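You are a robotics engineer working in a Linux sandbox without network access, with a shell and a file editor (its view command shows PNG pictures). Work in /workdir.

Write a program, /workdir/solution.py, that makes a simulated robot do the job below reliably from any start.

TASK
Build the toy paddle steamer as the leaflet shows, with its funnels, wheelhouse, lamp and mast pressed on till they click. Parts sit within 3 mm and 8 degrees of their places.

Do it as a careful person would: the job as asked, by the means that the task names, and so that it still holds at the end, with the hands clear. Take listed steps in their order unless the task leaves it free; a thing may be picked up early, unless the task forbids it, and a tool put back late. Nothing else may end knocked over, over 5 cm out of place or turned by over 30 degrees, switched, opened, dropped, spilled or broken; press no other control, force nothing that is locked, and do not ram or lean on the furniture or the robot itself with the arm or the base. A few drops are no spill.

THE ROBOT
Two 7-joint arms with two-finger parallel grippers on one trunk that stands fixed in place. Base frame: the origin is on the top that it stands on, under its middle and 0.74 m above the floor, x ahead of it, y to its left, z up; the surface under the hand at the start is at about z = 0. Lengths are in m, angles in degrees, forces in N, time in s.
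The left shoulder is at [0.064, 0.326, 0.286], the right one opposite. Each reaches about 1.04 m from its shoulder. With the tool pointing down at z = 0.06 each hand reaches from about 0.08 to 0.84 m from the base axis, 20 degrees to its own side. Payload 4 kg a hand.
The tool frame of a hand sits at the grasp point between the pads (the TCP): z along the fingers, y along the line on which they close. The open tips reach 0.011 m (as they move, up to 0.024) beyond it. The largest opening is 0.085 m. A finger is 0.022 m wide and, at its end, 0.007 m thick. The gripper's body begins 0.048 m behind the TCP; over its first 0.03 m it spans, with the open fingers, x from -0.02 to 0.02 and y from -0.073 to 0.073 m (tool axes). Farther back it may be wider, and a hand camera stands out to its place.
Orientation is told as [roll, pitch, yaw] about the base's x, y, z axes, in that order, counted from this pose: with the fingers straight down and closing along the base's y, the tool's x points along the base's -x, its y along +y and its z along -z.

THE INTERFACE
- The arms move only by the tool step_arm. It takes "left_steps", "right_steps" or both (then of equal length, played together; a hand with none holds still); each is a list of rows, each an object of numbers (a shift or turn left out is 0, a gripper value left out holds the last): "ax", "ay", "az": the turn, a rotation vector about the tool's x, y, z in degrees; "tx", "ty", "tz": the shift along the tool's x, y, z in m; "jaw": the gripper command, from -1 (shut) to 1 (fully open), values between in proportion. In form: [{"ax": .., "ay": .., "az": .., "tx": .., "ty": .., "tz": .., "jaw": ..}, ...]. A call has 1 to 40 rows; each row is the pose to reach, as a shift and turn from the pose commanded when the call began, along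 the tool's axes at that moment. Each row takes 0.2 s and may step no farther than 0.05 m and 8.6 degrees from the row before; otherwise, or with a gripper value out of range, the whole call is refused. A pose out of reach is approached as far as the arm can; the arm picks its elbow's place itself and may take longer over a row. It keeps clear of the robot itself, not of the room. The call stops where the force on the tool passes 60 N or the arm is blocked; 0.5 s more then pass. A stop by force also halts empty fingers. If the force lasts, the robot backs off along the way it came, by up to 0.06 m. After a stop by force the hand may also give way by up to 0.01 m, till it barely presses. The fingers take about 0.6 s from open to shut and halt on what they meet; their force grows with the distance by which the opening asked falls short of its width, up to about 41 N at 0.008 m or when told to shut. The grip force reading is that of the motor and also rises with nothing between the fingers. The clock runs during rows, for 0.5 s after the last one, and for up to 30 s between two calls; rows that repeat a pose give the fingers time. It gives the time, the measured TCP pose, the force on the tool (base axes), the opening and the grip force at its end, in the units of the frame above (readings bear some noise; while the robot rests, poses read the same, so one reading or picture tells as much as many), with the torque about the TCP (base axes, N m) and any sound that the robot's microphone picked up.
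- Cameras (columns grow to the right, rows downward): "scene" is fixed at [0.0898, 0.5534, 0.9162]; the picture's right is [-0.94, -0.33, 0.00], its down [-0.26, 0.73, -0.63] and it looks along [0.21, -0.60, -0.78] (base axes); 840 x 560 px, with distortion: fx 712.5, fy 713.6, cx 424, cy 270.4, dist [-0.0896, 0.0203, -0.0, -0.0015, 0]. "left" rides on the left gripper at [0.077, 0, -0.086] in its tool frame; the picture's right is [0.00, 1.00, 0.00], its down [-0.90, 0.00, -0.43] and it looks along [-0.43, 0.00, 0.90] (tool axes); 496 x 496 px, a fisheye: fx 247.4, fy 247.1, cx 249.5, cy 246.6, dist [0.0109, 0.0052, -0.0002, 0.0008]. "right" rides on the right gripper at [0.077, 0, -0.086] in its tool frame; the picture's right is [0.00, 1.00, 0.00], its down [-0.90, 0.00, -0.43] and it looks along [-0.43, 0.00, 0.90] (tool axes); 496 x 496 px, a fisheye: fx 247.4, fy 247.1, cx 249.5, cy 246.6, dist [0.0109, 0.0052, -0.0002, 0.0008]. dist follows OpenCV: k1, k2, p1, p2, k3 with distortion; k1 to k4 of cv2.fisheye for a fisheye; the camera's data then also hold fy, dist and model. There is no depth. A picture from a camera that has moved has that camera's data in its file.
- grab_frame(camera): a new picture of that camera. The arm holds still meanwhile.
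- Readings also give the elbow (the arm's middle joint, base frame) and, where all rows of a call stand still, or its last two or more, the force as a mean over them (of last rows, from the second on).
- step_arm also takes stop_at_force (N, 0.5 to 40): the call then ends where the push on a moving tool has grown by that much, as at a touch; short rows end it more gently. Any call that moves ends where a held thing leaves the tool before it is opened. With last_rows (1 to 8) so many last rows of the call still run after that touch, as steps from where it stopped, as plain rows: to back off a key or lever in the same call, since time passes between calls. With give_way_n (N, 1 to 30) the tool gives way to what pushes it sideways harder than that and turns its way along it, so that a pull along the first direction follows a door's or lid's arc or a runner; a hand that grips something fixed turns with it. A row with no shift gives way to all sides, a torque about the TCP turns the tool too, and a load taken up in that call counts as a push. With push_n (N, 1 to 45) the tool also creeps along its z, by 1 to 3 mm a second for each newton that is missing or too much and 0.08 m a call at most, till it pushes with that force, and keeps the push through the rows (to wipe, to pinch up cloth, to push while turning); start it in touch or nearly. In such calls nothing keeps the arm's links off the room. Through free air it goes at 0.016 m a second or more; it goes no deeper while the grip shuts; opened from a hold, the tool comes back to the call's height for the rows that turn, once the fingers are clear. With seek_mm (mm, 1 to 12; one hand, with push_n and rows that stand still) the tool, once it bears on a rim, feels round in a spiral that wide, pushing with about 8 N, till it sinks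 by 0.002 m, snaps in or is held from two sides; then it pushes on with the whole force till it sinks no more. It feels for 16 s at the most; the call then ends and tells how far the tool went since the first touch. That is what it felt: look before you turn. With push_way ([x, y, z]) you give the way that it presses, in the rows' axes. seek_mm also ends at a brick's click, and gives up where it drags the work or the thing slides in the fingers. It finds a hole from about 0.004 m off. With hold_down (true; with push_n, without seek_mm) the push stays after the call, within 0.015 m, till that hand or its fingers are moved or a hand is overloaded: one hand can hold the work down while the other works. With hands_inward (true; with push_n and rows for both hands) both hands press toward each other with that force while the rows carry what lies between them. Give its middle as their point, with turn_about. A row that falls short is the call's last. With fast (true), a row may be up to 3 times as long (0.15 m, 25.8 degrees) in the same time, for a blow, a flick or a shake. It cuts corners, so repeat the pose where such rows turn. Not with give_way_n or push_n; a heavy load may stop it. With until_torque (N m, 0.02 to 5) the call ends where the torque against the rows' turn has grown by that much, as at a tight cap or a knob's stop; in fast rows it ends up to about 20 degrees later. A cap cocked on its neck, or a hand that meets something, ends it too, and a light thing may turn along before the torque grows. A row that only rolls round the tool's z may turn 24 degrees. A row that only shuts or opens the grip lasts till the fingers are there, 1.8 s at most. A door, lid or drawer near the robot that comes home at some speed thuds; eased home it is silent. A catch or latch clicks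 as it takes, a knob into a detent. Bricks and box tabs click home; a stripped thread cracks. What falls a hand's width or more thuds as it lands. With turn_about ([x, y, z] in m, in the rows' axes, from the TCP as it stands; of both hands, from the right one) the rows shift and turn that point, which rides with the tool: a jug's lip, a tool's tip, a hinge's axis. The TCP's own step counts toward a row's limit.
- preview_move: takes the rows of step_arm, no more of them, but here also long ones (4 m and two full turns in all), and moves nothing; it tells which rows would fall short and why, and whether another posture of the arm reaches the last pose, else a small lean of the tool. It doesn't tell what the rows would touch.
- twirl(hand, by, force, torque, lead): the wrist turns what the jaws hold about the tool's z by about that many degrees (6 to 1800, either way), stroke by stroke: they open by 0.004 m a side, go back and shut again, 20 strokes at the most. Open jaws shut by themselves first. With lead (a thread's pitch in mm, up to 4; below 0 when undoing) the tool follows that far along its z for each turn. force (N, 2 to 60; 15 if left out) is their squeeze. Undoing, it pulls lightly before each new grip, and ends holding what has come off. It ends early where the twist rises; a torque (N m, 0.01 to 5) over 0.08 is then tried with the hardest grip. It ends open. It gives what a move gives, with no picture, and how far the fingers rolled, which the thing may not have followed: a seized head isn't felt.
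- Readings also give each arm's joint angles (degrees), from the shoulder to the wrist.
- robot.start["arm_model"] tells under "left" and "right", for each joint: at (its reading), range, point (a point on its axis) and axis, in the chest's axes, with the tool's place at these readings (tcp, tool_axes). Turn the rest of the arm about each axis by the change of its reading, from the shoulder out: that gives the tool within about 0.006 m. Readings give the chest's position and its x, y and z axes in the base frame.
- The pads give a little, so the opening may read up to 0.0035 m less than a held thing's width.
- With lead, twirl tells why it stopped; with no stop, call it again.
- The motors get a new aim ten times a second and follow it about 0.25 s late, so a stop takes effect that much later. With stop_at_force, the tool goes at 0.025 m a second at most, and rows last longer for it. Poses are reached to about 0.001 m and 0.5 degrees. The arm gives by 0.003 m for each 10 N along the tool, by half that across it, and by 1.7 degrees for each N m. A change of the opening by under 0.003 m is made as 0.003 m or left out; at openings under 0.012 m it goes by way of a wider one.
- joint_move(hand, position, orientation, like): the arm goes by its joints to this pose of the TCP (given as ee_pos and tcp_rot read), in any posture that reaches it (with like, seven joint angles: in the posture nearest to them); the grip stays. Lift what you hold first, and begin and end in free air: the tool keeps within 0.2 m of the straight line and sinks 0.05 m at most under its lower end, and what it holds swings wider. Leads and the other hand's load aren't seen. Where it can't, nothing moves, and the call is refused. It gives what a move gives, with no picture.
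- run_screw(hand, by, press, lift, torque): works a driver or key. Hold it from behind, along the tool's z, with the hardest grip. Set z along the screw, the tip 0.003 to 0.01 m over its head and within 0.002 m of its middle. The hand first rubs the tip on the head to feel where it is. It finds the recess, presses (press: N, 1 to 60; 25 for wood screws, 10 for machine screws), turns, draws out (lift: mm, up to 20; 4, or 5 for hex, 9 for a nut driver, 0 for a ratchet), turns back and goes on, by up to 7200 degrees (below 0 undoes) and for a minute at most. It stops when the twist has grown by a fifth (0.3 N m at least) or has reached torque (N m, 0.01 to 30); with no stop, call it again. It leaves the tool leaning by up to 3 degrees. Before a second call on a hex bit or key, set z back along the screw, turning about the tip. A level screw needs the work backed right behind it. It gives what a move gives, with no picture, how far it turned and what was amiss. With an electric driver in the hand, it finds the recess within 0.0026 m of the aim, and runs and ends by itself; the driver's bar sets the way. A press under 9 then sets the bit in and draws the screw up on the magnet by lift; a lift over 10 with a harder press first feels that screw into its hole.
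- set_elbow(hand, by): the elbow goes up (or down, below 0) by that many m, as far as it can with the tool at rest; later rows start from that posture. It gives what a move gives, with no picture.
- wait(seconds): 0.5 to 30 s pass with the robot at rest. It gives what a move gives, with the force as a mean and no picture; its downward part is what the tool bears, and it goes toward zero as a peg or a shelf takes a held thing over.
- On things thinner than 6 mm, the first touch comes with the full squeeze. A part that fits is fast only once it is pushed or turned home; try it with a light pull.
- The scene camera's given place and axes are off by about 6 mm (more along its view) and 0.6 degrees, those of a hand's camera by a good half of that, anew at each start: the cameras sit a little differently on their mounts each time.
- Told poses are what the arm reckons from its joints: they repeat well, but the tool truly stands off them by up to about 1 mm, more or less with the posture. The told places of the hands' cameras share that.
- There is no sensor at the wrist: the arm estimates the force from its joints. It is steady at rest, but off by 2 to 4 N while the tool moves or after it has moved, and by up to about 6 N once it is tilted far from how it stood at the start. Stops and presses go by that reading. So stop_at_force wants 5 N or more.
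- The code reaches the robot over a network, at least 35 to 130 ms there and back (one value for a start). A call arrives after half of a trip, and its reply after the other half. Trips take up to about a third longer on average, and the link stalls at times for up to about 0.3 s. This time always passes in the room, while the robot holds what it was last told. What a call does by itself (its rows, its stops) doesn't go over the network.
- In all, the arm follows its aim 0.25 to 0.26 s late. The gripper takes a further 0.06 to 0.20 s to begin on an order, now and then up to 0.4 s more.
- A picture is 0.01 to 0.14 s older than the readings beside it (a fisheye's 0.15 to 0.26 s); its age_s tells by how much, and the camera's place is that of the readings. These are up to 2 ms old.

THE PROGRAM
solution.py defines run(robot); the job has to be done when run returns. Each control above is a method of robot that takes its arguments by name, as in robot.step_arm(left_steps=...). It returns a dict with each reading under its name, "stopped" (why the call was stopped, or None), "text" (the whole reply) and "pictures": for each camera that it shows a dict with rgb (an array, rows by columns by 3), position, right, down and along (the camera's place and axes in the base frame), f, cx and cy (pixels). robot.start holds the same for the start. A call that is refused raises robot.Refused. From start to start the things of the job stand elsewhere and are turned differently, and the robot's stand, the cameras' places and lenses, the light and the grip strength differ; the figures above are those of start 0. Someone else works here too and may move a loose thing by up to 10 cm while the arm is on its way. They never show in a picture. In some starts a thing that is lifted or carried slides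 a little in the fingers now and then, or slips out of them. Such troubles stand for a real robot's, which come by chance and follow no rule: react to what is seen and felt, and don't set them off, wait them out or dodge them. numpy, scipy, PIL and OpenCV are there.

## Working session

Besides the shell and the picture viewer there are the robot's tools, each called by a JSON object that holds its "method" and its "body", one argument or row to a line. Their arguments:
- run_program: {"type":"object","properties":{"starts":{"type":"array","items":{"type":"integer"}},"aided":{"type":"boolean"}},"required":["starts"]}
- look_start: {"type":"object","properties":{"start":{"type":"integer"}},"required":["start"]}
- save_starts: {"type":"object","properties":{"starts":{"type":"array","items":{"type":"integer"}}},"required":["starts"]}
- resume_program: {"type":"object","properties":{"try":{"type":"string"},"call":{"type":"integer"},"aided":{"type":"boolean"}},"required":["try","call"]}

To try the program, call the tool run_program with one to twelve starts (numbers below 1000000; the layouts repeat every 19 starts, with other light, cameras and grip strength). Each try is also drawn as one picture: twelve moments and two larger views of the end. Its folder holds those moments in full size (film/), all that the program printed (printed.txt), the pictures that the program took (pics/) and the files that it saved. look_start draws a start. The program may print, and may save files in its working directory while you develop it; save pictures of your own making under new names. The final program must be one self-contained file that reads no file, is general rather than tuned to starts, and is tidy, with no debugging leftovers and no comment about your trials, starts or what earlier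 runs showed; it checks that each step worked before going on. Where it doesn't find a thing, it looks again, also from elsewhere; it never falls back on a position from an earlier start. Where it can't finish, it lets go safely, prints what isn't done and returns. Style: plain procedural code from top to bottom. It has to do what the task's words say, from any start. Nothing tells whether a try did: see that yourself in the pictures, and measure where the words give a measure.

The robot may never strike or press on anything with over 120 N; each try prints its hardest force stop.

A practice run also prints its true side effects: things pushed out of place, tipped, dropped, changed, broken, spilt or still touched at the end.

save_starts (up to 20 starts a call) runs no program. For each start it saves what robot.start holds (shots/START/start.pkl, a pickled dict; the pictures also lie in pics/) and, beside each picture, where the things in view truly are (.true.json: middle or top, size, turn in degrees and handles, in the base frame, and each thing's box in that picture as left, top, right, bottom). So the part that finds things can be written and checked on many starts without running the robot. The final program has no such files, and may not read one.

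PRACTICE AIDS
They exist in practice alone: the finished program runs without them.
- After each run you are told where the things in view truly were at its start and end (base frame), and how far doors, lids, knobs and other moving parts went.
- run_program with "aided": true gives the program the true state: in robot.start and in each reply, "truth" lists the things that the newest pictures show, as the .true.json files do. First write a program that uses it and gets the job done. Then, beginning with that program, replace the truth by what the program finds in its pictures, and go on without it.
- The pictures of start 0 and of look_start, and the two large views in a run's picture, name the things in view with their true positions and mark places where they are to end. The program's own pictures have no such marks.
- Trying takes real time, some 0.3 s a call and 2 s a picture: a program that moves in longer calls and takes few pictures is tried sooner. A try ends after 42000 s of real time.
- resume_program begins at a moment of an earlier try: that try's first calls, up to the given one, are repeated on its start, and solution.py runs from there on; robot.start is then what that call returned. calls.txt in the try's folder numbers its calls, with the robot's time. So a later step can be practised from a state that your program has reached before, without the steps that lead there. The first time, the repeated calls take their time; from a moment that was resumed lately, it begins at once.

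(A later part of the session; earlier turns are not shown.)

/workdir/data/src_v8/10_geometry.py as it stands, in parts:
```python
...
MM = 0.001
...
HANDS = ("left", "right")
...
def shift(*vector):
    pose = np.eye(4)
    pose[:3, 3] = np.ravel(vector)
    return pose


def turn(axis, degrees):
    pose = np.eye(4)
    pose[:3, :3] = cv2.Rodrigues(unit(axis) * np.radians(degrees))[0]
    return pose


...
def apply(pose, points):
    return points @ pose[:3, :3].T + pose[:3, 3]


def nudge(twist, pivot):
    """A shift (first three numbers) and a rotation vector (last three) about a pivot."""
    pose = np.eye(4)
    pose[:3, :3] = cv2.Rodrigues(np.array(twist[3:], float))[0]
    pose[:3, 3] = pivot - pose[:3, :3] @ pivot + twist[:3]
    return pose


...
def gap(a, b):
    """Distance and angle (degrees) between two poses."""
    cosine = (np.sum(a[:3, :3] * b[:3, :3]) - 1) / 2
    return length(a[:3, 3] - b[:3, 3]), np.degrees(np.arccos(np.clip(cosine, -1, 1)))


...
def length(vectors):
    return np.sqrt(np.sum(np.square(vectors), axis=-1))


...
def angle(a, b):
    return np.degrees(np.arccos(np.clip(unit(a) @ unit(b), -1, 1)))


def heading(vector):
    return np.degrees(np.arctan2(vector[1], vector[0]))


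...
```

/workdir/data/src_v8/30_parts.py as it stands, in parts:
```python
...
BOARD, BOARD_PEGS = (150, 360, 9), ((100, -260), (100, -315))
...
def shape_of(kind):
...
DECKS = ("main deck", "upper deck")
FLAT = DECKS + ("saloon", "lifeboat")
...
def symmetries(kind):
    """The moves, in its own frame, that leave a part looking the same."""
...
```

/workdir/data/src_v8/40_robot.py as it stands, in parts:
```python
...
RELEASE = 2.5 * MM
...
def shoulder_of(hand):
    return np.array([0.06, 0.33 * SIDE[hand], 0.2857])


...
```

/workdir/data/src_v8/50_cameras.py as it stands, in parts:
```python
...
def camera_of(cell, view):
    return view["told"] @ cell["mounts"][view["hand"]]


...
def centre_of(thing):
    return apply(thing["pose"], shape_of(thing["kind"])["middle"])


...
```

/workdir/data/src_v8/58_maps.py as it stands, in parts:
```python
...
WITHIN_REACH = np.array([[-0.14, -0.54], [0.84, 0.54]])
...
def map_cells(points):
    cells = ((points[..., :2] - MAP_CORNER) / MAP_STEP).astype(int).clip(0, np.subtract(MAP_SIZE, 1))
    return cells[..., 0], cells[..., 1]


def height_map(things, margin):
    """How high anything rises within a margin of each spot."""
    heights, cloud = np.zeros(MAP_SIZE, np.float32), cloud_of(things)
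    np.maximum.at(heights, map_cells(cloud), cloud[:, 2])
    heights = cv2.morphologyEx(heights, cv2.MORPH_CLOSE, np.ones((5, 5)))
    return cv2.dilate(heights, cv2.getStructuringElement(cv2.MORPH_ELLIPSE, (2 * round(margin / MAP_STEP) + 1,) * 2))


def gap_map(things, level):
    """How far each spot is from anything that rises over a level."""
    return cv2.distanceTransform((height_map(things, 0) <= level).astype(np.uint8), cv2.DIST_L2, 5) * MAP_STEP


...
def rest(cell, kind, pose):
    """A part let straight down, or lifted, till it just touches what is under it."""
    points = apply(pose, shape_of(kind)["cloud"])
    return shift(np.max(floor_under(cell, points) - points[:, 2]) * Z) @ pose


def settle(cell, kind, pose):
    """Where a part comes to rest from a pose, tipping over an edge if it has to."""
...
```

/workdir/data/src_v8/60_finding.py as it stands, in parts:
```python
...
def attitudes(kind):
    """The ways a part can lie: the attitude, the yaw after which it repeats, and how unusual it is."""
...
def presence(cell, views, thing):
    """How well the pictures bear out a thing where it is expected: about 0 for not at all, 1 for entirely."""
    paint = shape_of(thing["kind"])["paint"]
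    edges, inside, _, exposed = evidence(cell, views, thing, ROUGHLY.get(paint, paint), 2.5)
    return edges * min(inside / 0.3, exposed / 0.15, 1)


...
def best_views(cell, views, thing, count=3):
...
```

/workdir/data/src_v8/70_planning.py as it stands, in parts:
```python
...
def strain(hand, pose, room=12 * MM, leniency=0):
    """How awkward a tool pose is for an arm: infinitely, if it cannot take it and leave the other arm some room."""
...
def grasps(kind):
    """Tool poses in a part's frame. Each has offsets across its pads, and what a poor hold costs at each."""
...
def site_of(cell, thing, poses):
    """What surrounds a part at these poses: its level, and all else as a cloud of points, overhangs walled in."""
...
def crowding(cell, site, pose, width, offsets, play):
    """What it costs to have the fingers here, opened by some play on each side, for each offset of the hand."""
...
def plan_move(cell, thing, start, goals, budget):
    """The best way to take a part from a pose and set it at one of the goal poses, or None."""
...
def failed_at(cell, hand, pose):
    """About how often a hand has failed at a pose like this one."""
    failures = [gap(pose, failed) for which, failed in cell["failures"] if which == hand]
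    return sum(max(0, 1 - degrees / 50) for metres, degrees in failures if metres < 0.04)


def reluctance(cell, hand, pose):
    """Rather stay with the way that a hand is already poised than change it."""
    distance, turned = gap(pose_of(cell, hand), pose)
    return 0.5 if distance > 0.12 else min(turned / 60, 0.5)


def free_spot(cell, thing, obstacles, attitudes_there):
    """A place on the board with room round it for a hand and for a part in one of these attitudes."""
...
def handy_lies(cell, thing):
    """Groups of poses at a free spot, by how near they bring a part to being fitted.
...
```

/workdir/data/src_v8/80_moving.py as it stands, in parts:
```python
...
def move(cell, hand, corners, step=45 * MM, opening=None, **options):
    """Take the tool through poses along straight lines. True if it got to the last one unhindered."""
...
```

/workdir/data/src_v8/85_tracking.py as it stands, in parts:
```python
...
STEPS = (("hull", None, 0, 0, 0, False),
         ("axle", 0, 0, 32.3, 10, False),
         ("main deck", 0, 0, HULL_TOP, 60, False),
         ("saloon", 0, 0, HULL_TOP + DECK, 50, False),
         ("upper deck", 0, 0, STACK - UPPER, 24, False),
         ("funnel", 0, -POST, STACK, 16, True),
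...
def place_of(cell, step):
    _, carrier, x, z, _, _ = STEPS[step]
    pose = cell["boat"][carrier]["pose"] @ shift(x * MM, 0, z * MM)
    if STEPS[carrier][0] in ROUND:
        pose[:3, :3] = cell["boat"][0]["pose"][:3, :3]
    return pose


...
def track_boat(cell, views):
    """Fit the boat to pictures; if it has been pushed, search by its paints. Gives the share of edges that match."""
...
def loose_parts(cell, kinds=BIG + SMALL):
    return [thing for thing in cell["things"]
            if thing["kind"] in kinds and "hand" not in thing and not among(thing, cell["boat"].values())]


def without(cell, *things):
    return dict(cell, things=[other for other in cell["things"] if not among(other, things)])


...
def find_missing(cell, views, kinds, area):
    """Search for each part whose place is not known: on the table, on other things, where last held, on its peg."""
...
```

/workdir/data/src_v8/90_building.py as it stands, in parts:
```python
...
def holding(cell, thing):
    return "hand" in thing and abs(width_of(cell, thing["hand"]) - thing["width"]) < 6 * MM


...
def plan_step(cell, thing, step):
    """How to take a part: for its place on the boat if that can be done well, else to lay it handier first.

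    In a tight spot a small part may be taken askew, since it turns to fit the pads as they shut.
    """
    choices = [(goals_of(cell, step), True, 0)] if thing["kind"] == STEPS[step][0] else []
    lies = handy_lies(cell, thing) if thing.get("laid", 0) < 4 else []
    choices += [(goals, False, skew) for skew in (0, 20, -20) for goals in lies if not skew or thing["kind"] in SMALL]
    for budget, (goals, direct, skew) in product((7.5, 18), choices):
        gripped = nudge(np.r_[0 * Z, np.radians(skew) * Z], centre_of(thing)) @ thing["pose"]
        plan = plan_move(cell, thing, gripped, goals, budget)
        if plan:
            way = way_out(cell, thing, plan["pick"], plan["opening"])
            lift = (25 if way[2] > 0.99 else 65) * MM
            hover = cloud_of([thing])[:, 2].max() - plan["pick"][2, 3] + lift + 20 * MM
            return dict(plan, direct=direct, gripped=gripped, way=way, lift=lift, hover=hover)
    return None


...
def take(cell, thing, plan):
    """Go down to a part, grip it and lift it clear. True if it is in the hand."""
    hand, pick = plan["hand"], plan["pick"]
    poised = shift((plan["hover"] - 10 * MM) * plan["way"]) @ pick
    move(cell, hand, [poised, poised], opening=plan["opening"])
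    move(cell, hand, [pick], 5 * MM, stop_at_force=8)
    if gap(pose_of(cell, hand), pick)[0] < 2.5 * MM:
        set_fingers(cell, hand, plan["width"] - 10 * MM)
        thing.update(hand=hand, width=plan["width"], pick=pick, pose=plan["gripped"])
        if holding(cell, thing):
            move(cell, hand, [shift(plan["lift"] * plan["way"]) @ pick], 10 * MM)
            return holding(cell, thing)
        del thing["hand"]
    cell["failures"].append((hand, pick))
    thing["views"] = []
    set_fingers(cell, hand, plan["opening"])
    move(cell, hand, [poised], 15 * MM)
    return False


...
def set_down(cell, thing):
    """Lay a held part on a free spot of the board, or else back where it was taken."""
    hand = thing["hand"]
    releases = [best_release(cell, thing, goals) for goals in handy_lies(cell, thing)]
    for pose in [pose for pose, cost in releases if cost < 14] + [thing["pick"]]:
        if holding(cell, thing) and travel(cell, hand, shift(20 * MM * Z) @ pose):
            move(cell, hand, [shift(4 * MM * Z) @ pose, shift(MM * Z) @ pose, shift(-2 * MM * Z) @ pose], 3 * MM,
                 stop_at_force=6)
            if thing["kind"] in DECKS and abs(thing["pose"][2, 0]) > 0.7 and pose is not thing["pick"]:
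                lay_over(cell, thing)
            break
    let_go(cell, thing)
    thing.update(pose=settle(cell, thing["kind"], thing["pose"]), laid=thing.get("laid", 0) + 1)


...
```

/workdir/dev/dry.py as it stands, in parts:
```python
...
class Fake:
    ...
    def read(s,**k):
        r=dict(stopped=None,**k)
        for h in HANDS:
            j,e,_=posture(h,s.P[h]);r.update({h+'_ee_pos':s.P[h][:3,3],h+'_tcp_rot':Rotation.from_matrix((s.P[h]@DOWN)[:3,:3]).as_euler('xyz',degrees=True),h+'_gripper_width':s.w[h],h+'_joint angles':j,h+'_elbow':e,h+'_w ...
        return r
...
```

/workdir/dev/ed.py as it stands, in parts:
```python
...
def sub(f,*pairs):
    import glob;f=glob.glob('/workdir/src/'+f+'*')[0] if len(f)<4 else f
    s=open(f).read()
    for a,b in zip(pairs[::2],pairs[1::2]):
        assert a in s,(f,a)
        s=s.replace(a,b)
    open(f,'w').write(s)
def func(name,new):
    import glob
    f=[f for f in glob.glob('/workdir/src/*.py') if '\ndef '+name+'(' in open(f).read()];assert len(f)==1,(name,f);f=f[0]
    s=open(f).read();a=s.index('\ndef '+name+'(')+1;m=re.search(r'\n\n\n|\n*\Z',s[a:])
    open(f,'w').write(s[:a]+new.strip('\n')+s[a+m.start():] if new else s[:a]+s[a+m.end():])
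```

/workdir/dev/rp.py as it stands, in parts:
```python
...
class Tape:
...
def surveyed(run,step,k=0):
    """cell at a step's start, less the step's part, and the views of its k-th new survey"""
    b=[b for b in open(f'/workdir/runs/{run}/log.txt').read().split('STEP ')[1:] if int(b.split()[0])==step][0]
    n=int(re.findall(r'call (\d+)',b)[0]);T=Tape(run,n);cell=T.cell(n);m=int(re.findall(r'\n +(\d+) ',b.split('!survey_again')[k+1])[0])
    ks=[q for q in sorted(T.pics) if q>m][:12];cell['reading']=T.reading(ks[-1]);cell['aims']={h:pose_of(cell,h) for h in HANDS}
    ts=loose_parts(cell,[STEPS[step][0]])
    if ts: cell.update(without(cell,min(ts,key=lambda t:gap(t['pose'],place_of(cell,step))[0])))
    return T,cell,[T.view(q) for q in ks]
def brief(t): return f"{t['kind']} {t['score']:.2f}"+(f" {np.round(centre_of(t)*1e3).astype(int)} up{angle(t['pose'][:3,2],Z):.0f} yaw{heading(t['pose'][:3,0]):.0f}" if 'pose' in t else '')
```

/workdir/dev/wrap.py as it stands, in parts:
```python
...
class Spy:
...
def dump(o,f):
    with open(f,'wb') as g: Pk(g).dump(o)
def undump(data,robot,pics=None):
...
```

View /workdir/pics/a.png

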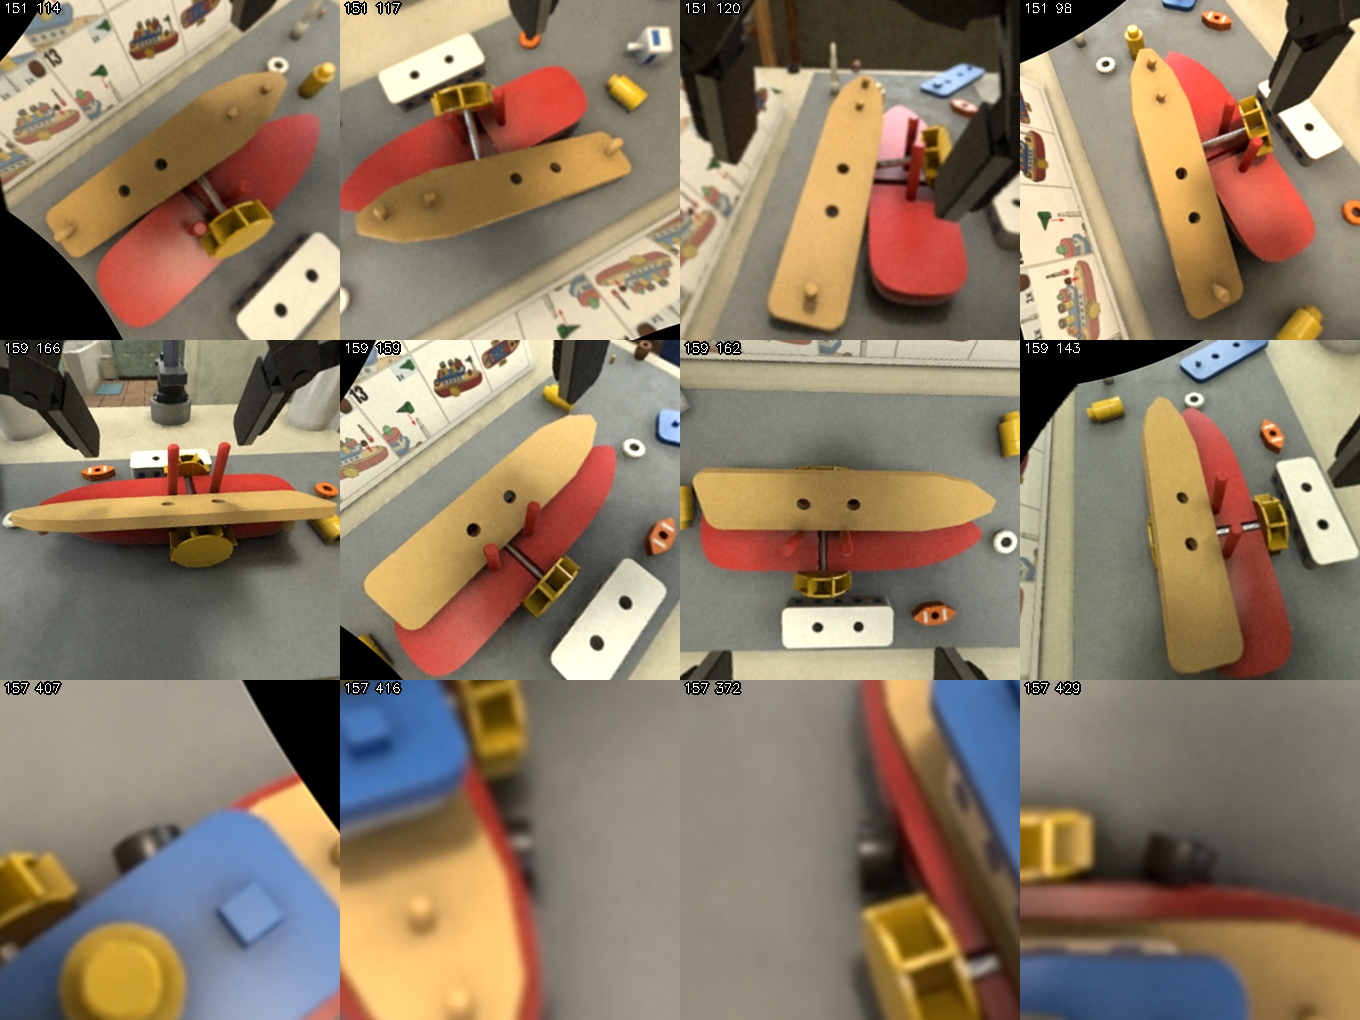

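```bash
cd /workdir && cat src/80* && sed -n '/^def hover_over/,/^def take/p' src/90* && cat src/58* && cat dev/ed.py
```

```text
# ---------------------------------------------------------------- moving and looking

def tool_at(hand, x, y, z, yaw, tilt=0):
    """A tool pose given for the left hand, and mirrored for the right one."""
    return shift(x, y * SIDE[hand], z) @ turn(Z, yaw * SIDE[hand]) @ turn(Y, -tilt) @ DOWN


def width_of(cell, hand):
    return cell["reading"][hand + "_gripper_width"]


def last_joint_of(cell, hand):
    return cell["reading"][hand + "_joint angles"][6]


def held_by(cell, hand):
    return [thing for thing in cell["things"] if thing.get("hand") == hand]


def command(cell, control, **arguments):
    """Call the robot and keep its reply; what a hand holds has moved along with it. False if the call is refused."""
    try:
        reading = getattr(cell["robot"], control)(**arguments)
    except cell["robot"].Refused:
        return False
    for hand in HANDS:
        for thing in held_by(cell, hand):
            thing["pose"] = tool_pose(reading, hand) @ inverse(pose_of(cell, hand)) @ thing["pose"]
    cell["reading"] = reading
    cell["clicked"] |= any(sound in str(reading.get("heard")) for sound in ("snap", "click"))
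    return True


def move(cell, hand, corners, step=45 * MM, opening=None, **options):
    """Take the tool through poses along straight lines. True if it got to the last one unhindered."""
    poses = []
    for a, b in zip([cell["aims"][hand]] + corners, corners):
        count = int(np.max(np.divide(gap(a, b), (step, 8)))) + 1
        poses += [blend(a, b, (i + 1) / count) for i in range(count)]
    jaw = {} if opening is None else {"jaw": float(np.clip(2 * opening / OPEN - 1, -1, 1))}
    rows = []
    for pose in inverse(cell["aims"][hand]) @ poses[:40]:
        numbers = np.r_[pose[:3, 3], np.degrees(rotation_between(np.eye(4), pose))].tolist()
        rows.append(dict(zip(("tx", "ty", "tz", "ax", "ay", "az"), numbers), **jaw))
    if not command(cell, "step_arm", **{hand + "_steps": rows}, **options):
        return False
    distance, turned = gap(pose_of(cell, hand), poses[len(rows) - 1])
    arrived = not cell["reading"]["stopped"] and distance < 4 * MM and turned < 2
    cell["aims"][hand] = blend(poses[len(rows) - 1], pose_of(cell, hand), 0.3 if arrived else 1)
    if len(poses) > 40 and not cell["reading"]["stopped"] and distance < 30 * MM:
        return move(cell, hand, poses[40:], step, opening, **options)
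    return arrived


def set_fingers(cell, hand, opening):
    move(cell, hand, [cell["aims"][hand]], opening=opening)


def rise(cell, hand, height, **options):
    return move(cell, hand, [shift(height * Z) @ pose_of(cell, hand)], **options)


def swing(hand, here, last_joint, goal):
    """Poses that take a hand round its shoulder to a goal. Where its wrist has to pass the trunk, the arm draws in."""
    stops, poses = [polar_of(hand, here, last_joint), polar_of(hand, goal, posture(hand, goal)[0][6])], []
    bearings = [heading(posture(hand, pose)[2] - shoulder_of(hand)) for pose in (here, goal)]
    if min(bearings) < heading(-shoulder_of(hand)) < max(bearings):
        spin = np.copysign(90, stops[0][5] + stops[1][5])
        stops[1:1] = [np.array([bearing, 0.19, 0.24, 0, 0, spin]) for bearing in bearings]
    for start, end in zip(stops, stops[1:]):
        distance, turned = gap(from_polar(hand, start), from_polar(hand, end))[0], length(end[3:] - start[3:])
        count = int(max(distance / 0.03, (turned + abs(end[0] - start[0]) / 2) / 7)) + 2
        poses += [from_polar(hand, polar) for polar in np.linspace(start, end, count)]
    return poses


def eased(hand, pose, last_joint):
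    """A pose, leant and rolled about its TCP as far as the wrist's range requires."""
    for _ in range(4):
        joints, elbow, wrist = posture(hand, pose)
        lean = unit(np.cross(pose[:3, 2], wrist - elbow)) * np.radians(0.7 * max(0, joints[5] - 114))
        roll = last_joint + wrap(joints[6] - last_joint)
        pose = nudge(np.r_[0 * Z, lean], pose[:3, 3]) @ pose @ turn(Z, SIDE[hand] * (np.clip(roll, -166, 166) - roll))
    return pose


def route(cell, hand, goal):
    """A swing to a goal, raised as far as the things in its way and the elbow's range require."""
    here, held = pose_of(cell, hand), held_by(cell, hand)
    poses = swing(hand, here, last_joint_of(cell, hand), goal)
    openings = [thing["width"] for thing in held] or [0.02, OPEN]
    body = np.vstack([hand_points(opening, 12 * MM) for opening in openings] + [apply(inverse(here), cloud_of(held))])
    heights = height_map([thing for thing in cell["things"]
                          if not among(thing, held) and thing["kind"] not in ("arm base", "trunk")], 16 * MM)
    needed, leeway = [], 12 * MM + sum(0.45 * shape_of(thing["kind"])["radius"] for thing in held)
    for pose in poses:
        points, wrist = apply(pose, body), apply(pose, -WRIST * Z) - shoulder_of(hand)
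        folded = np.sqrt(FOLDED ** 2 - length(wrist[:2]) ** 2) - wrist[2] if length(wrist) < FOLDED else 0
        needed.append(pose[2, 3] + max(folded, *(heights[map_cells(points)].clip(30 * MM) + leeway - points[:, 2])))
    needed = np.max([needed, needed[1:] + [0], [0] + needed[:-1]], 0)
    arch = np.minimum(np.maximum.accumulate(needed), np.maximum.accumulate(needed[::-1])[::-1])
    rolls = np.linspace(last_joint_of(cell, hand), posture(hand, goal)[0][6], len(poses))
    return [eased(hand, shift((z - pose[2, 3]) * Z) @ pose, roll) for z, pose, roll in zip(arch, poses, rolls)]


def arm_of(cell, hand):
    return arm_balls(hand, pose_of(cell, hand), width_of(cell, hand), np.array(cell["reading"][hand + "_elbow"]))


def sweep(cell, hand, poses):
    """Balls that fill the room which an arm, and what it holds, needs to pass through some poses."""
    back = inverse(pose_of(cell, hand))
    return np.vstack([arm_balls(hand, pose) for pose in poses]
                     + [np.r_[apply(pose @ back, centre_of(thing)), shape_of(thing["kind"])["radius"]]
                        for pose in poses for thing in held_by(cell, hand)])


def room_along(cell, hand, poses):
    return apart(sweep(cell, hand, poses), arm_of(cell, OTHER[hand]))


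def straighten(cell, hand, pose):
    """Go by the joints to a pose in free air, if the arm is far from the plain elbow-up posture for it."""
    joints = posture(hand, pose)[0]
    if abs(joints - cell["reading"][hand + "_joint angles"]).max() > 45:
        orientation = Rotation.from_matrix((pose @ DOWN)[:3, :3]).as_euler("xyz", degrees=True)
        if command(cell, "joint_move", hand=hand, position=pose[:3, 3].tolist(), orientation=orientation.tolist(),
                   like=joints.tolist()):
            cell["aims"][hand] = pose_of(cell, hand)


def raise_elbow(cell, hand):
    """The elbow drifts aside as the arm moves. Bring it back over the line from shoulder to wrist."""
    way = posture(hand, pose_of(cell, hand))[1] - cell["reading"][hand + "_elbow"]
    if way[2] > 15 * MM:
        command(cell, "set_elbow", hand=hand, by=float(way[2]))


def park(cell, hand, bearing=ASIDE):
    """Swing an arm out to its side. If the arms are entangled, that one goes first which has more room to."""
    def way_out(which, to):
        return route(cell, which, parking(which, last_joint_of(cell, which), to))

    if room_along(cell, hand, way_out(hand, bearing)) < BETWEEN_ARMS:
        first = max(HANDS, key=lambda which: room_along(cell, which, way_out(which, FAR_OUT)[1:]))
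        arrived = move(cell, first, way_out(first, FAR_OUT))
        if first == hand:
            return arrived
    return move(cell, hand, way_out(hand, bearing))


def travel(cell, hand, goal, opening=None):
    """Take a hand over everything to a goal, with the other arm out of its way. True if it arrived."""
    raise_elbow(cell, hand)
    poses = route(cell, hand, goal)
    poses += [poses[-1], goal]
    for bearing in (ASIDE, FAR_OUT):
        if room_along(cell, hand, poses + [shift(-50 * MM * Z) @ goal]) < BETWEEN_ARMS:
            park(cell, OTHER[hand], bearing)
            raise_elbow(cell, OTHER[hand])
    return room_along(cell, hand, poses) > 5 * MM and move(cell, hand, poses, opening=opening)


def start_afresh(cell, hand, pose):
    """After a move to a pose has fallen short: remember that, clear the way and untwist the arm."""
    cell["failures"].append((hand, pose))
    park(cell, OTHER[hand], FAR_OUT)
    if not held_by(cell, hand) and park(cell, hand):
        straighten(cell, hand, pose_of(cell, hand))


def look(cell, hand):
    command(cell, "wait", seconds=0.5)
    picture = cell["robot"].grab_frame(camera=hand)["pictures"][hand]
    return view_of(picture, hand, cell["reading"])


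def vantage_points(cell, hand, points, other_arm):
    """Poses from which a free hand can look at some points, each with how good its view is."""
    middle, (lens, mount) = points.mean(0), cell["lenses"][hand]
    heights, body = height_map(cell["things"], 20 * MM), hand_points(OPEN, 20 * MM)
    poses = [pose_of(cell, hand)]
    for bearing, distance, slope, tilt, roll in np.random.default_rng(0).uniform(
            (0, 0.15, 10, 10, 0), (360, 0.32, 55, 70, 360), (2500, 5)):
        poses.append(shift(middle) @ turn(Z, bearing) @ shift(turn(Y, slope)[:3, 0] * -distance) @ turn(Y, -tilt)
                     @ DOWN @ turn(Z, roll) @ shift(-mount[:3, 3]))
    found = []
    for pose in poses:
        awkward = strain(hand, pose)
        if awkward > 2.2 or apart(arm_balls(hand, pose), other_arm) < BETWEEN_ARMS + 5 * MM:
            continue
        filled = apply(pose, body)
        if np.min(filled[:, 2] - heights[map_cells(filled)]) > 25 * MM:
            hands = {hand: (pose, OPEN), OTHER[hand]: (pose_of(cell, OTHER[hand]), width_of(cell, OTHER[hand]))}
            seen = in_sight(dict(lens, hands=hands), pose @ mount, points, cell["things"]).mean()
            worth = seen / max(length((pose @ mount)[:3, 3] - middle), 0.17) * (1 - 0.1 * awkward)
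            way = abs(posture(hand, pose)[0] - cell["reading"][hand + "_joint angles"]).max()
            found.append((worth * (1.2 if pose is poses[0] else 1 - way / 600), pose))
    return found


def look_across(cell, hand, points, eyes):
    """Look at points with a free hand, from another side than these eyes did. The other arm keeps room to work."""
    middle, lens = points.mean(0), cell["lenses"][hand][1][:3, 3]
    other_arm = np.vstack([arm_of(cell, OTHER[hand]) + [0, 0, height, 0] for height in (-0.06, -0.03, 0, 0.04)])

    def merit(vantage):
        sight = unit(apply(vantage[1], lens) - middle)
        return vantage[0] * min([length(np.cross(sight, unit(eye - middle))) for eye in eyes] + [0.8])

    for _, pose in sorted(vantage_points(cell, hand, points, other_arm), key=merit, reverse=True):
        last_joint, way_in = posture(hand, pose)[0][6], route(cell, hand, pose) + [pose]
        way_out = swing(hand, pose, last_joint, parking(hand, last_joint, FAR_OUT))
        if gap(pose, pose_of(cell, hand))[0] < MM and width_of(cell, hand) > OPEN - 5 * MM:
            break
        if min(room_along(cell, hand, way_in), apart(sweep(cell, hand, way_out), other_arm)) > BETWEEN_ARMS:
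            if not move(cell, hand, way_in, opening=OPEN) and apart(arm_of(cell, hand), other_arm) < BETWEEN_ARMS:
                park(cell, hand, FAR_OUT)
            break
    return look(cell, hand)


def hover_over(cell, thing, step):
    """Bring a hand over a part till a close picture bears the plan out. Gives that plan, or None."""
    plan = plan_step(cell, thing, step)
    if not plan:
        hand = "left" if centre_of(thing)[1] > 0 else "right"
        park(cell, OTHER[hand])
        view = look_across(cell, hand, cloud_of([thing])[::20], [])
        if not look_closely(cell, thing, view):
            return None
        plan = plan_step(cell, thing, step)
    for _ in range(5):
        if not plan:
            if gap(thing["pose"], place_of(cell, step))[0] > 30 * MM:
                draw_out(cell, thing)
            forget(cell, thing)
            break
        hand, pick = plan["hand"], plan["pick"]
        if not travel(cell, hand, shift(plan["hover"] * plan["way"]) @ pick, plan["opening"]):
            start_afresh(cell, hand, pick)
            break
        view = look(cell, hand)
        if not look_closely(cell, thing, view):
            break
        check_neighbours(cell, thing, view)
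        plan = plan_step(cell, thing, step)
        if plan and plan["hand"] == hand and np.all(np.less(gap(plan["pick"], pick), (10 * MM, 20))):
            return plan
    return None


def take(cell, thing, plan):
# ---------------------------------------------------------------- the table as a map

MAP_CORNER, MAP_STEP, MAP_SIZE = np.array([-0.2, -0.7]), 2 * MM, (560, 700)
WORKSPACE = np.array([[0.0, -0.5], [0.72, 0.5]])
WITHIN_REACH = np.array([[-0.14, -0.54], [0.84, 0.54]])


def cloud_of(things):
    clouds = [np.zeros((0, 3))]
    for thing in things:
        shape = shape_of(thing["kind"])
        clouds.append(apply(thing["pose"], shape["cloud"]))
        if "halo" in thing:
            clouds.append(apply(thing["pose"], shape["skin"] + 2 * thing["halo"] * shape["normals"]))
    return np.vstack(clouds)


def map_cells(points):
    cells = ((points[..., :2] - MAP_CORNER) / MAP_STEP).astype(int).clip(0, np.subtract(MAP_SIZE, 1))
    return cells[..., 0], cells[..., 1]


def height_map(things, margin):
    """How high anything rises within a margin of each spot."""
    heights, cloud = np.zeros(MAP_SIZE, np.float32), cloud_of(things)
    np.maximum.at(heights, map_cells(cloud), cloud[:, 2])
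    heights = cv2.morphologyEx(heights, cv2.MORPH_CLOSE, np.ones((5, 5)))
    return cv2.dilate(heights, cv2.getStructuringElement(cv2.MORPH_ELLIPSE, (2 * round(margin / MAP_STEP) + 1,) * 2))


def gap_map(things, level):
    """How far each spot is from anything that rises over a level."""
    return cv2.distanceTransform((height_map(things, 0) <= level).astype(np.uint8), cv2.DIST_L2, 5) * MAP_STEP


def floor_under(cell, points, margin=0.0):
    """The height of the board or the table under each point, or that of the cell's relief if it has one."""
    if not cell["board"]:
        return np.zeros(points.shape[:-1])
    inside = abs(apply(inverse(cell["board"]["pose"]), points)[..., :2]) < np.multiply(BOARD[:2], MM) + margin
    heights = BOARD[2] * MM * (inside[..., 0] & inside[..., 1])
    return np.maximum(heights, cell["relief"][map_cells(points)]) if "relief" in cell else heights


def rest(cell, kind, pose):
    """A part let straight down, or lifted, till it just touches what is under it."""
    points = apply(pose, shape_of(kind)["cloud"])
    return shift(np.max(floor_under(cell, points) - points[:, 2]) * Z) @ pose


def settle(cell, kind, pose):
    """Where a part comes to rest from a pose, tipping over an edge if it has to."""
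    shape = shape_of(kind)
    body = np.vstack([shape["corners"], shape["skin"][::1 + len(shape["skin"]) // 400]])
    centre = apply(pose, shape["skin"].mean(0))
    tips = np.radians([size * turn(Z, a)[:3, 0] for size in (12, 5, 1.5) for a in range(0, 360, 30)] + [0 * Z])
    turns = Rotation.from_rotvec(-tips).as_matrix()
    for _ in range(12):
        points = (apply(pose, body) - centre) @ turns + centre
        lifts = (floor_under(cell, points) - points[..., 2]).max(1)
        best = np.argmin(lifts + 0.5 * MM * length(tips))
        pose, centre = nudge(np.r_[lifts[best] * Z, tips[best]], centre) @ pose, centre + lifts[best] * Z
        if not tips[best].any():
            break
    return pose


import re
def sub(f,*pairs):
    import glob;f=glob.glob('/workdir/src/'+f+'*')[0] if len(f)<4 else f
    s=open(f).read()
    for a,b in zip(pairs[::2],pairs[1::2]):
        assert a in s,(f,a)
        s=s.replace(a,b)
    open(f,'w').write(s)
def func(name,new):
    import glob
    f=[f for f in glob.glob('/workdir/src/*.py') if '\ndef '+name+'(' in open(f).read()];assert len(f)==1,(name,f);f=f[0]
    s=open(f).read();a=s.index('\ndef '+name+'(')+1;m=re.search(r'\n\n\n|\n*\Z',s[a:])
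    open(f,'w').write(s[:a]+new.strip('\n')+s[a+m.start():] if new else s[:a]+s[a+m.end():])
```

```bash
cd /workdir && export OMP_NUM_THREADS=1 && cat > /tmp/t1.py <<'E'
exec(open('/workdir/dev/rp.py').read())
run,step=sys.argv[1],int(sys.argv[2])
T,cell,views=surveyed(run,step,0)
cell['effort']=2
track_boat(cell,views)
find_missing(cell,views,[STEPS[step][0]],WITHIN_REACH)
for k,t in cell['boat'].items():
    vs=best_views(cell,views,t)
    for v in vs: v['camera']=camera_of(cell,v)
    print(k,t['kind'],round(presence(cell,vs,t),2))
dump(cell,f'/workdir/data/c_{run}.pkl')
E
(python /tmp/t1.py 039_start159 2; python /tmp/t1.py 039_start150 4) > /tmp/o1 2>&1 & python /tmp/t1.py 039_start151 2 > /tmp/o2 2>&1; wait; cat /tmp/o1 /tmp/o2
```

```text
  found 121s main deck 1.00 [394 -31  58] 151
0 hull 1.43
1 axle 0.35
  found 42s upper deck 1.10 [ 293 -258   17] 180
0 hull 0.92
1 axle 0.74
2 main deck 0.79
3 saloon 1.02
  !turned main deck [ 0.  0. 10.] [180.  -0.  -0.]
  found 119s main deck 0.95 [368   5  72] 23
0 hull 0.82
1 axle 0.0
```

```bash
cd /workdir && export OMP_NUM_THREADS=1 && cat > /tmp/t2.py <<'E'
exec(open('/workdir/dev/rp.py').read())
run,step=sys.argv[1],int(sys.argv[2])
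T=Tape(run,0);cell=undump(open(f'/workdir/data/c_{run}.pkl','rb').read(),Spy(T,0),T.pics)
t=loose_parts(cell,[STEPS[step][0]])[0];print(brief(t),t['pose'][:3,2]*100)
if len(sys.argv)>3: t['pose']=shift(*map(float,sys.argv[3].split(',')))@nudge(np.r_[0,0,0,0,0,np.radians(float(sys.argv[4]))],centre_of(t))@t['pose'];print(brief(t))
kind=t['kind'];site=site_of(cell,t,[t['pose']])
ok=[]
for hand in HANDS:
  for n,g in enumerate(grasps(kind)):
    p=t['pose']@g['pose'];s=strain(hand,p)
    if s<np.inf:
        c=s+g['costs']+crowding(cell,site,p,g['width'],g['offsets'],RELEASE)
        if c.min()<30: ok.append((round(c.min(),1),hand,n,round(g['width']*1e3),np.round(g['pose'][:3,3]*1e3),round(angle(p[:3,2],-Z)),round(angle(g['pose'][:3,2],-Z))))
print(len(ok));[print(o) for o in sorted(ok,key=lambda o:o[0])[:12]]
L=handy_lies(cell,t);print([(len(g),np.round(apply(g[0],shape_of(kind)['middle'])*1e3),round(angle(g[0][:3,2],Z))) for g in L])
for g in L:
    for b in (7.5,18,40): plan_move(cell,t,t['pose'],g,b)
E
python /tmp/t2.py 039_start159 2 > /tmp/o1 2>&1 & (python /tmp/t2.py 039_start150 4) > /tmp/o2 2>&1; wait; cat /tmp/o1 /tmp/o2
```

```text
main deck 1.00 [394 -31  58] up151 yaw-90 [ 48.3  -0.  -87.6]
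75
(np.float64(3.2), 'left', 360, 10, array([-72., -17.,   5.]), 70, 90)
(np.float64(3.4), 'left', 359, 10, array([-74., -15.,   5.]), 73, 90)
(np.float64(3.4), 'left', 373, 10, array([-74., -15.,   5.]), 73, 90)
(np.float64(3.4), 'right', 517, 10, array([ 75., -15.,   5.]), 73, 90)
(np.float64(3.4), 'right', 518, 10, array([ 77., -12.,   5.]), 76, 90)
(np.float64(3.4), 'right', 599, 10, array([ 75., -15.,   5.]), 73, 90)
(np.float64(3.5), 'left', 372, 10, array([-72., -17.,   5.]), 70, 90)
(np.float64(3.6), 'left', 357, 10, array([-78.,  -9.,   5.]), 79, 90)
(np.float64(3.6), 'left', 358, 10, array([-76., -12.,   5.]), 76, 90)
(np.float64(3.6), 'left', 374, 10, array([-76., -12.,   5.]), 76, 90)
(np.float64(3.7), 'left', 356, 10, array([-79.,  -6.,   5.]), 83, 90)
(np.float64(3.7), 'left', 375, 10, array([-78.,  -9.,   5.]), 79, 90)
[]
upper deck 1.10 [ 293 -258   17] up180 yaw126 [  -0.3   -0.5 -100. ]
52
(np.float64(0.8), 'right', 121, 54, array([-30.,   0., -16.]), 15, 165)
(np.float64(1.1), 'right', 61, 54, array([-55.,   0., -16.]), 15, 165)
(np.float64(1.2), 'right', 60, 54, array([-58.,   0., -15.]), 22, 157)
(np.float64(1.2), 'right', 95, 54, array([-30.,   0., -16.]), 15, 165)
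(np.float64(1.4), 'right', 59, 54, array([-60.,   0., -14.]), 30, 150)
(np.float64(1.4), 'right', 122, 54, array([-28.,   0., -16.]), 7, 172)
(np.float64(1.5), 'right', 17, 54, array([-55.,   0., -16.]), 15, 165)
(np.float64(1.5), 'right', 62, 54, array([-53.,   0., -16.]), 7, 172)
(np.float64(1.6), 'right', 16, 54, array([-53.,   0., -16.]), 7, 172)
(np.float64(1.6), 'right', 58, 54, array([-62.,   0., -12.]), 37, 142)
(np.float64(1.6), 'right', 94, 54, array([-28.,   0., -16.]), 7, 172)
(np.float64(1.8), 'right', 57, 54, array([-64.,   0., -10.]), 45, 135)
[(12, array([ 275., -310.,   18.]), 0), (72, array([ 275., -296.,   34.]), 45), (12, array([ 275., -310.,   18.]), 180)]
  plan upper deck None 1.3s
  plan upper deck None 1.3s
  plan upper deck None 1.3s
  plan upper deck None 7.0s
  plan upper deck None 7.0s
  plan upper deck None 7.0s
  plan upper deck (1.45, 'right', 66, 15, 15) 0.8s
  plan upper deck (1.45, 'right', 66, 15, 15) 0.8s
  plan upper deck (1.45, 'right', 66, 15, 15) 0.7s
```

```bash
cd /workdir && export OMP_NUM_THREADS=1 && python - <<'E'
exec(open('dev/ed.py').read())
sub('70','''    for hand in HANDS:
        for grasp in grasps(kind):
            picks, places = ([(strain(hand, pose, room * MM) + 2 * failed_at(cell, hand, pose), pose)
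                              for pose in site["poses"] @ grasp["pose"]] for site, room in zip(sites, (12, 55)))
            picks = [(cost + reluctance(cell, hand, pose), pose) for cost, pose in picks if cost < budget]
            ends = [sorted(ranked, key=lambda entry: entry[0]) for ranked in (picks, places)]
            if picks:
                options.append((grasp["costs"].min() + ends[0][0][0] + ends[1][0][0], hand, grasp, ends))
    for least, hand, grasp, ends in sorted(options, key=lambda option: option[0]):
''','''
    def rated(hand, poses, room):
        return [(strain(hand, pose, room) + 2 * failed_at(cell, hand, pose), pose) for pose in poses]

    for hand, grasp in product(HANDS, grasps(kind)):
        picks = [(cost + reluctance(cell, hand, pose), pose)
                 for cost, pose in rated(hand, sites[0]["poses"] @ grasp["pose"], 12 * MM) if cost < budget]
        if picks:
            places = rated(hand, sites[1]["poses"] @ grasp["pose"], 55 * MM)
            ends = [sorted(ranked, key=itemgetter(0)) for ranked in (picks, places)]
            options.append((grasp["costs"].min() + ends[0][0][0] + ends[1][0][0], hand, grasp, ends))
    for least, hand, grasp, ends in sorted(options, key=itemgetter(0)):
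''')
E
cat dev/lib.py | head -30
cat > /tmp/t3.py <<'E'
exec(open('/workdir/dev/rp.py').read())
run,step='039_start159',2
T=Tape(run,0);cell=undump(open(f'/workdir/data/c_{run}.pkl','rb').read(),Spy(T,0),T.pics)
t=loose_parts(cell,[STEPS[step][0]])[0];shape=shape_of(t['kind'])
obstacles = without(cell, t)["things"] + [{"kind": "axle", "pose": place_of(cell, 1)}]
yaws = [turn(Z, yaw) for yaw in range(0, 360, 30)]
print(free_spot(cell, t, obstacles, [yaw @ shift(-shape["middle"]) for yaw in yaws])*1e3, cell['board']['pose'][:3,3]*1e3)
for o in cell['things']: print(o['kind'],centre_of(o)*1e3)
E
python /tmp/t3.py
```

```text
import time,glob,sys,pickle,json
sys.path.insert(0,'/workdir/dev')
for f in sorted(glob.glob('/workdir/src/*.py')): exec(compile(open(f).read().replace('(place_costs, _)','(place_costs, places)').replace('best = {"hand": hand,','best = {"cost": costs[i], "place": places[i][0] @ shift(grasp["offsets"][i]), "hand": hand,'),f,'exec'))
def the(cell,kind): return [t for t in cell['things'] if t['kind']==kind][0]
from show import sheet
np.set_printoptions(precision=2,suppress=True,linewidth=190)
NAMES={'paddle wheel axle':'axle','main deck':'main deck','boat saloon':'saloon','upper deck':'upper deck','funnel top':'funnel top','wheelhouse roof':'roof','lifeboat':'lifeboat','lifebuoy ring':'ring','cargo barrel':'barrel','boat flag':'flag','boat funnel':'funnel','boat wheelhouse':'wheelhouse','boat lamp':'lamp','boat mast':'mast'}
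def truth(s):
    seen={}
    for c in ('scene','left','right'):
        for t in json.load(open(f'/workdir/shots/{s}/pics/000_{c}.true.json'))['things']:
            if t['name'] in NAMES: seen[(t['name'],tuple(t['centre']))]=t
    out=[]
    for t in seen.values():
        k=NAMES[t['name']]
        if k=='ring': k='orange ring' if t['centre'][1]>0 else 'white ring'
        out.append(dict(t,kind=k))
    return out
def survey_views(s):
    return [view_of(p,p['cam'],p['reading']) for p in pickle.load(open(f'/workdir/data/survey{s}.pkl','rb'))]
def zoom(view,camera,t,half,n=300,label='',pts=None,gain=1.25):
    o=camera[:3,3];a=unit(t-o);r=np.cross(a,Z)
    r=unit(r) if length(r)>.15 else unit(camera[:3,0]-a*(a@camera[:3,0]));d=np.cross(a,r)
    u,v=np.meshgrid(np.linspace(-half,half,n),np.linspace(-half,half,n))
    im=np.clip(sample(view['rgb'],project(view,camera,t+u[...,None]*r+v[...,None]*d),cv2.INTER_CUBIC)*gain,0,255).astype(np.uint8)
    for P,col in zip(pts or [],[(0,255,255),(255,0,255),(0,255,0),(255,255,0)]*9):
        q=P-o;D=length(t-o)
        for x,y in zip((q@r/(q@a)*D/half+1)*(n-1)/2,(q@d/(q@a)*D/half+1)*(n-1)/2):
            if 0<=x<n-1 and 0<=y<n-1: im[int(x*0+y+.5),int(x+.5)]=col;im[int(y+.5),int(x+.5)-1]=col
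    cv2.putText(im,str(label),(3,12),0,0.42,(0,0,0),3);cv2.putText(im,str(label),(3,12),0,0.42,(255,255,255),1)
[366.3 240.    9. ] [355.9 -20.    0. ]
arm base [ 60. 330. 170.]
arm base [  60. -330.  170.]
trunk [-40.   0. 300.]
hull [356.  -26.8  59. ]
saloon [250.7 -20.9  22. ]
leaflet [631.7 -39.6 135. ]
upper deck [ 272.5 -308.1   17.5]
funnel [ 460.9 -210.6   21.1]
funnel [379.4 148.7  21.1]
lifeboat [ 255.4 -132.2   15.5]
wheelhouse [488.8 165.6  24. ]
white ring [ 340.6 -213.6   13.5]
roof [386.1 346.9  10.4]
lamp [274.  337.9  17. ]
flag [ 502.1 -334.3   19. ]
barrel [ 431.3 -378.9   19.2]
funnel top [ 640.6 -314.     6. ]
funnel top [321.5 285.   15. ]
mast [ 455.7 -280.8   50. ]
axle [358.4  -5.7  41.3]
orange ring [318.6 195.   13.5]
main deck [394.  -31.1  58.2]
```

```bash
cd /workdir && export OMP_NUM_THREADS=1 && python - <<'E'
exec(open('dev/ed.py').read())
func('free_spot','''
def free_spots(cell, thing, obstacles, attitudes_there):
    """Up to three places on the board with room round them for a hand and for a part in one of these attitudes."""
    grid = np.array(list(product(range(-BOARD[0], BOARD[0], 10), range(-BOARD[1], BOARD[1], 10), [BOARD[2]]))) * MM
    spots, cloud = apply(cell["board"]["pose"], grid), shape_of(thing["kind"])["cloud"]
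    gaps, rooms, found = gap_map(obstacles, 0), 0, []
    for attitude in attitudes_there:
        points = spots[:, None] + apply(attitude, cloud[::1 + len(cloud) // 600])
        to_edge = np.multiply(BOARD[:2], MM) - abs(apply(inverse(cell["board"]["pose"]), points)[..., :2])
        rooms = np.maximum(rooms, np.minimum(gaps[map_cells(points)], to_edge.min(2)).min(1))
    merit = rooms.clip(None, 70 * MM) - 0.05 * length(spots - centre_of(thing)) - 0.2 * abs(spots[:, 0] - 0.36)
    for i in np.argsort(-merit):
        if rooms[i] > 8 * MM and all(length(spots[i] - other) > 0.14 for other in found):
            found.append(spots[i])
    return found[:3]
''')
func('handy_lies','''
def lies_at(cell, kind, spot, yaws, heights):
    """Groups of poses at a spot, by how near they bring a part to being fitted.

    It is upright; or lies with its top to the far arm; or stands on an edge, ready to be laid over; or is overturned.
    """
    shape, others = shape_of(kind), [attitude for attitude, _, _ in attitudes(kind)[1:]]
    bearing = heading(shoulder_of("right" if spot[1] > 0 else "left") - spot)

    def with_room(turns):
        poses = [rest(cell, kind, shift(spot) @ attitude @ shift(-shape["middle"])) for attitude in turns]
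        return [pose @ same for pose in poses if not heights[map_cells(apply(pose, shape["cloud"]))].any()
                for same in symmetries(kind)]

    tips = [nudge(np.r_[0 * Z, np.radians(size) * np.cross(Z, way)], way * np.max(shape["corners"] @ way))
            for way, size in [(Y, 45), (-Y, 45)] + list(product((X, -X), (55, 70))) * (kind in DECKS)]
    return (with_room(yaws),
            with_room(turn(Z, bearing + aside - heading(attitude[:3, 2])) @ attitude for attitude in others
                      if abs(attitude[2, 2]) < 0.5 and kind != "saloon" for aside in (-15, 0, 15)),
            [pose @ tip for pose in with_room(yaws) for tip in tips if kind in FLAT],
            with_room(yaw @ attitude for attitude in others if attitude[2, 2] < -0.5 for yaw in yaws))


def handy_lies(cell, thing):
    """The groups of poses at all free spots, the handiest first, but for those in which the part has lain already."""
    kind, lain = thing["kind"], thing.get("lain", []) + [thing["pose"]]
    obstacles = without(cell, thing)["things"] + [{"kind": "axle", "pose": place_of(cell, 1)}]
    yaws, heights = [turn(Z, yaw) for yaw in range(0, attitudes(kind)[0][1], 30)], height_map(obstacles, 6 * MM)
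    spots = free_spots(cell, thing, obstacles, [yaw @ shift(-shape_of(kind)["middle"]) for yaw in yaws])
    return [group for groups in zip(*(lies_at(cell, kind, spot, yaws, heights) for spot in spots)) for group in groups
            if group and not any(np.all(np.less(gap(*pair), (0.05, 20))) for pair in product(group, lain))]
''')
sub('90','lies = handy_lies(cell, thing) if thing.get("laid", 0) < 4 else []','lies = handy_lies(cell, thing) if len(thing.get("lain", [])) < 6 else []',
'''    thing.update(pose=settle(cell, thing["kind"], thing["pose"]), laid=thing.get("laid", 0) + 1)''','''    thing["pose"] = settle(cell, thing["kind"], thing["pose"])''',
'''        if holding(cell, thing):
            move(cell, hand, [shift(plan["lift"]''','''        if holding(cell, thing):
            thing["lain"] = thing.get("lain", []) + [thing["pose"]]
            move(cell, hand, [shift(plan["lift"]''')
E
grep -n "laid\b" src/* | head; cat > /tmp/t4.py <<'E'
exec(open('/workdir/dev/rp.py').read())
say=lambda *a:None
run='039_start150';kind=sys.argv[1]
T=Tape(run,0);cell=undump(open(f'/workdir/data/c_{run}.pkl','rb').read(),Spy(T,0),None)
for o in loose_parts(cell): cell.update(without(cell,o))
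shape=shape_of(kind);yaws=[turn(Z,y) for y in range(0,360,30)]
print(cell['board']['pose'][:3,3])
for x,y in product((.22,.3,.38),(-.2,-.26,-.32)) if kind=='upper deck' else [(.3,-.25),(.3,-.32),(.3,.2),(.41,0),(.2,0),(.41,-.15),(.2,-.15)]:
    spot=np.array([x,y,.009]);G=lies_at(cell,kind,spot,yaws,height_map(cell['things'],6*MM));row=[]
    for p in G[3][:6] if kind=='upper deck' else G[3]:
        t={'kind':kind,'pose':p};c=dict(cell,things=cell['things']+[t]);pl=plan_move(c,t,p,G[2],18)
        row.append(f"{heading(p[:3,0]):.0f}:"+(f"{pl['hand'][0]}{pl['cost']:.1f}" if pl else '-'))
    print(x,y,*row,flush=True)
E
time (python /tmp/t4.py "upper deck" > /tmp/o1 2>&1 & python /tmp/t4.py "main deck" > /tmp/o2 2>&1; wait); cat /tmp/o1 /tmp/o2
```

```text
src/70_planning.py:233:    It is upright; or lies with its top to the far arm; or stands on an edge, ready to be laid over; or is overturned.
[ 0.3 -0.   0. ]
0.22 -0.2 0:r8.3 30:l7.4 60:- 90:- 120:- 150:-
0.22 -0.26 0:l7.2 30:l5.7 60:l6.2 90:- 120:- 150:-
0.22 -0.32 0:- 30:l6.7 60:l6.0 90:- 120:- 150:-
0.3 -0.2 0:- 180:-
0.3 -0.26 0:- 30:l5.9 60:r4.8 90:l6.1 120:- 150:l6.2
0.3 -0.32 0:- 30:l7.2 60:l6.2 90:l6.7 120:- 150:l7.8
0.38 -0.2 0:- 30:l8.8 60:l5.2 90:r5.4 180:- -150:l8.8
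0.38 -0.26 0:- 30:- 60:r4.8 90:r4.3 120:r4.3 150:r5.3
0.38 -0.32 0:- 30:- 60:r4.7 90:r4.5 120:r4.6 150:l7.4
[ 0.3 -0.   0. ]
0.3 -0.25 0:- 30:- 120:r4.3 150:r4.4 180:- -150:l7.3 -60:- -30:l6.9
0.3 -0.32 0:- 30:- 60:r4.3 90:r4.3 120:r4.3 150:r4.5 180:r4.8 -150:l8.7 -120:r4.9 -90:l6.9 -60:r4.6 -30:l8.2
0.3 0.2 0:r9.6 30:r7.4 150:r6.3 180:- -150:l4.7 -30:-
0.41 0 90:r4.5 -90:l4.5
0.2 0 90:- -90:-
0.41 -0.15 90:r4.0 -90:-
0.2 -0.15 90:r6.1 120:r4.7 150:- -90:- -60:- -30:-
real	0m20.574s
user	0m30.626s
sys	0m0.694s
```

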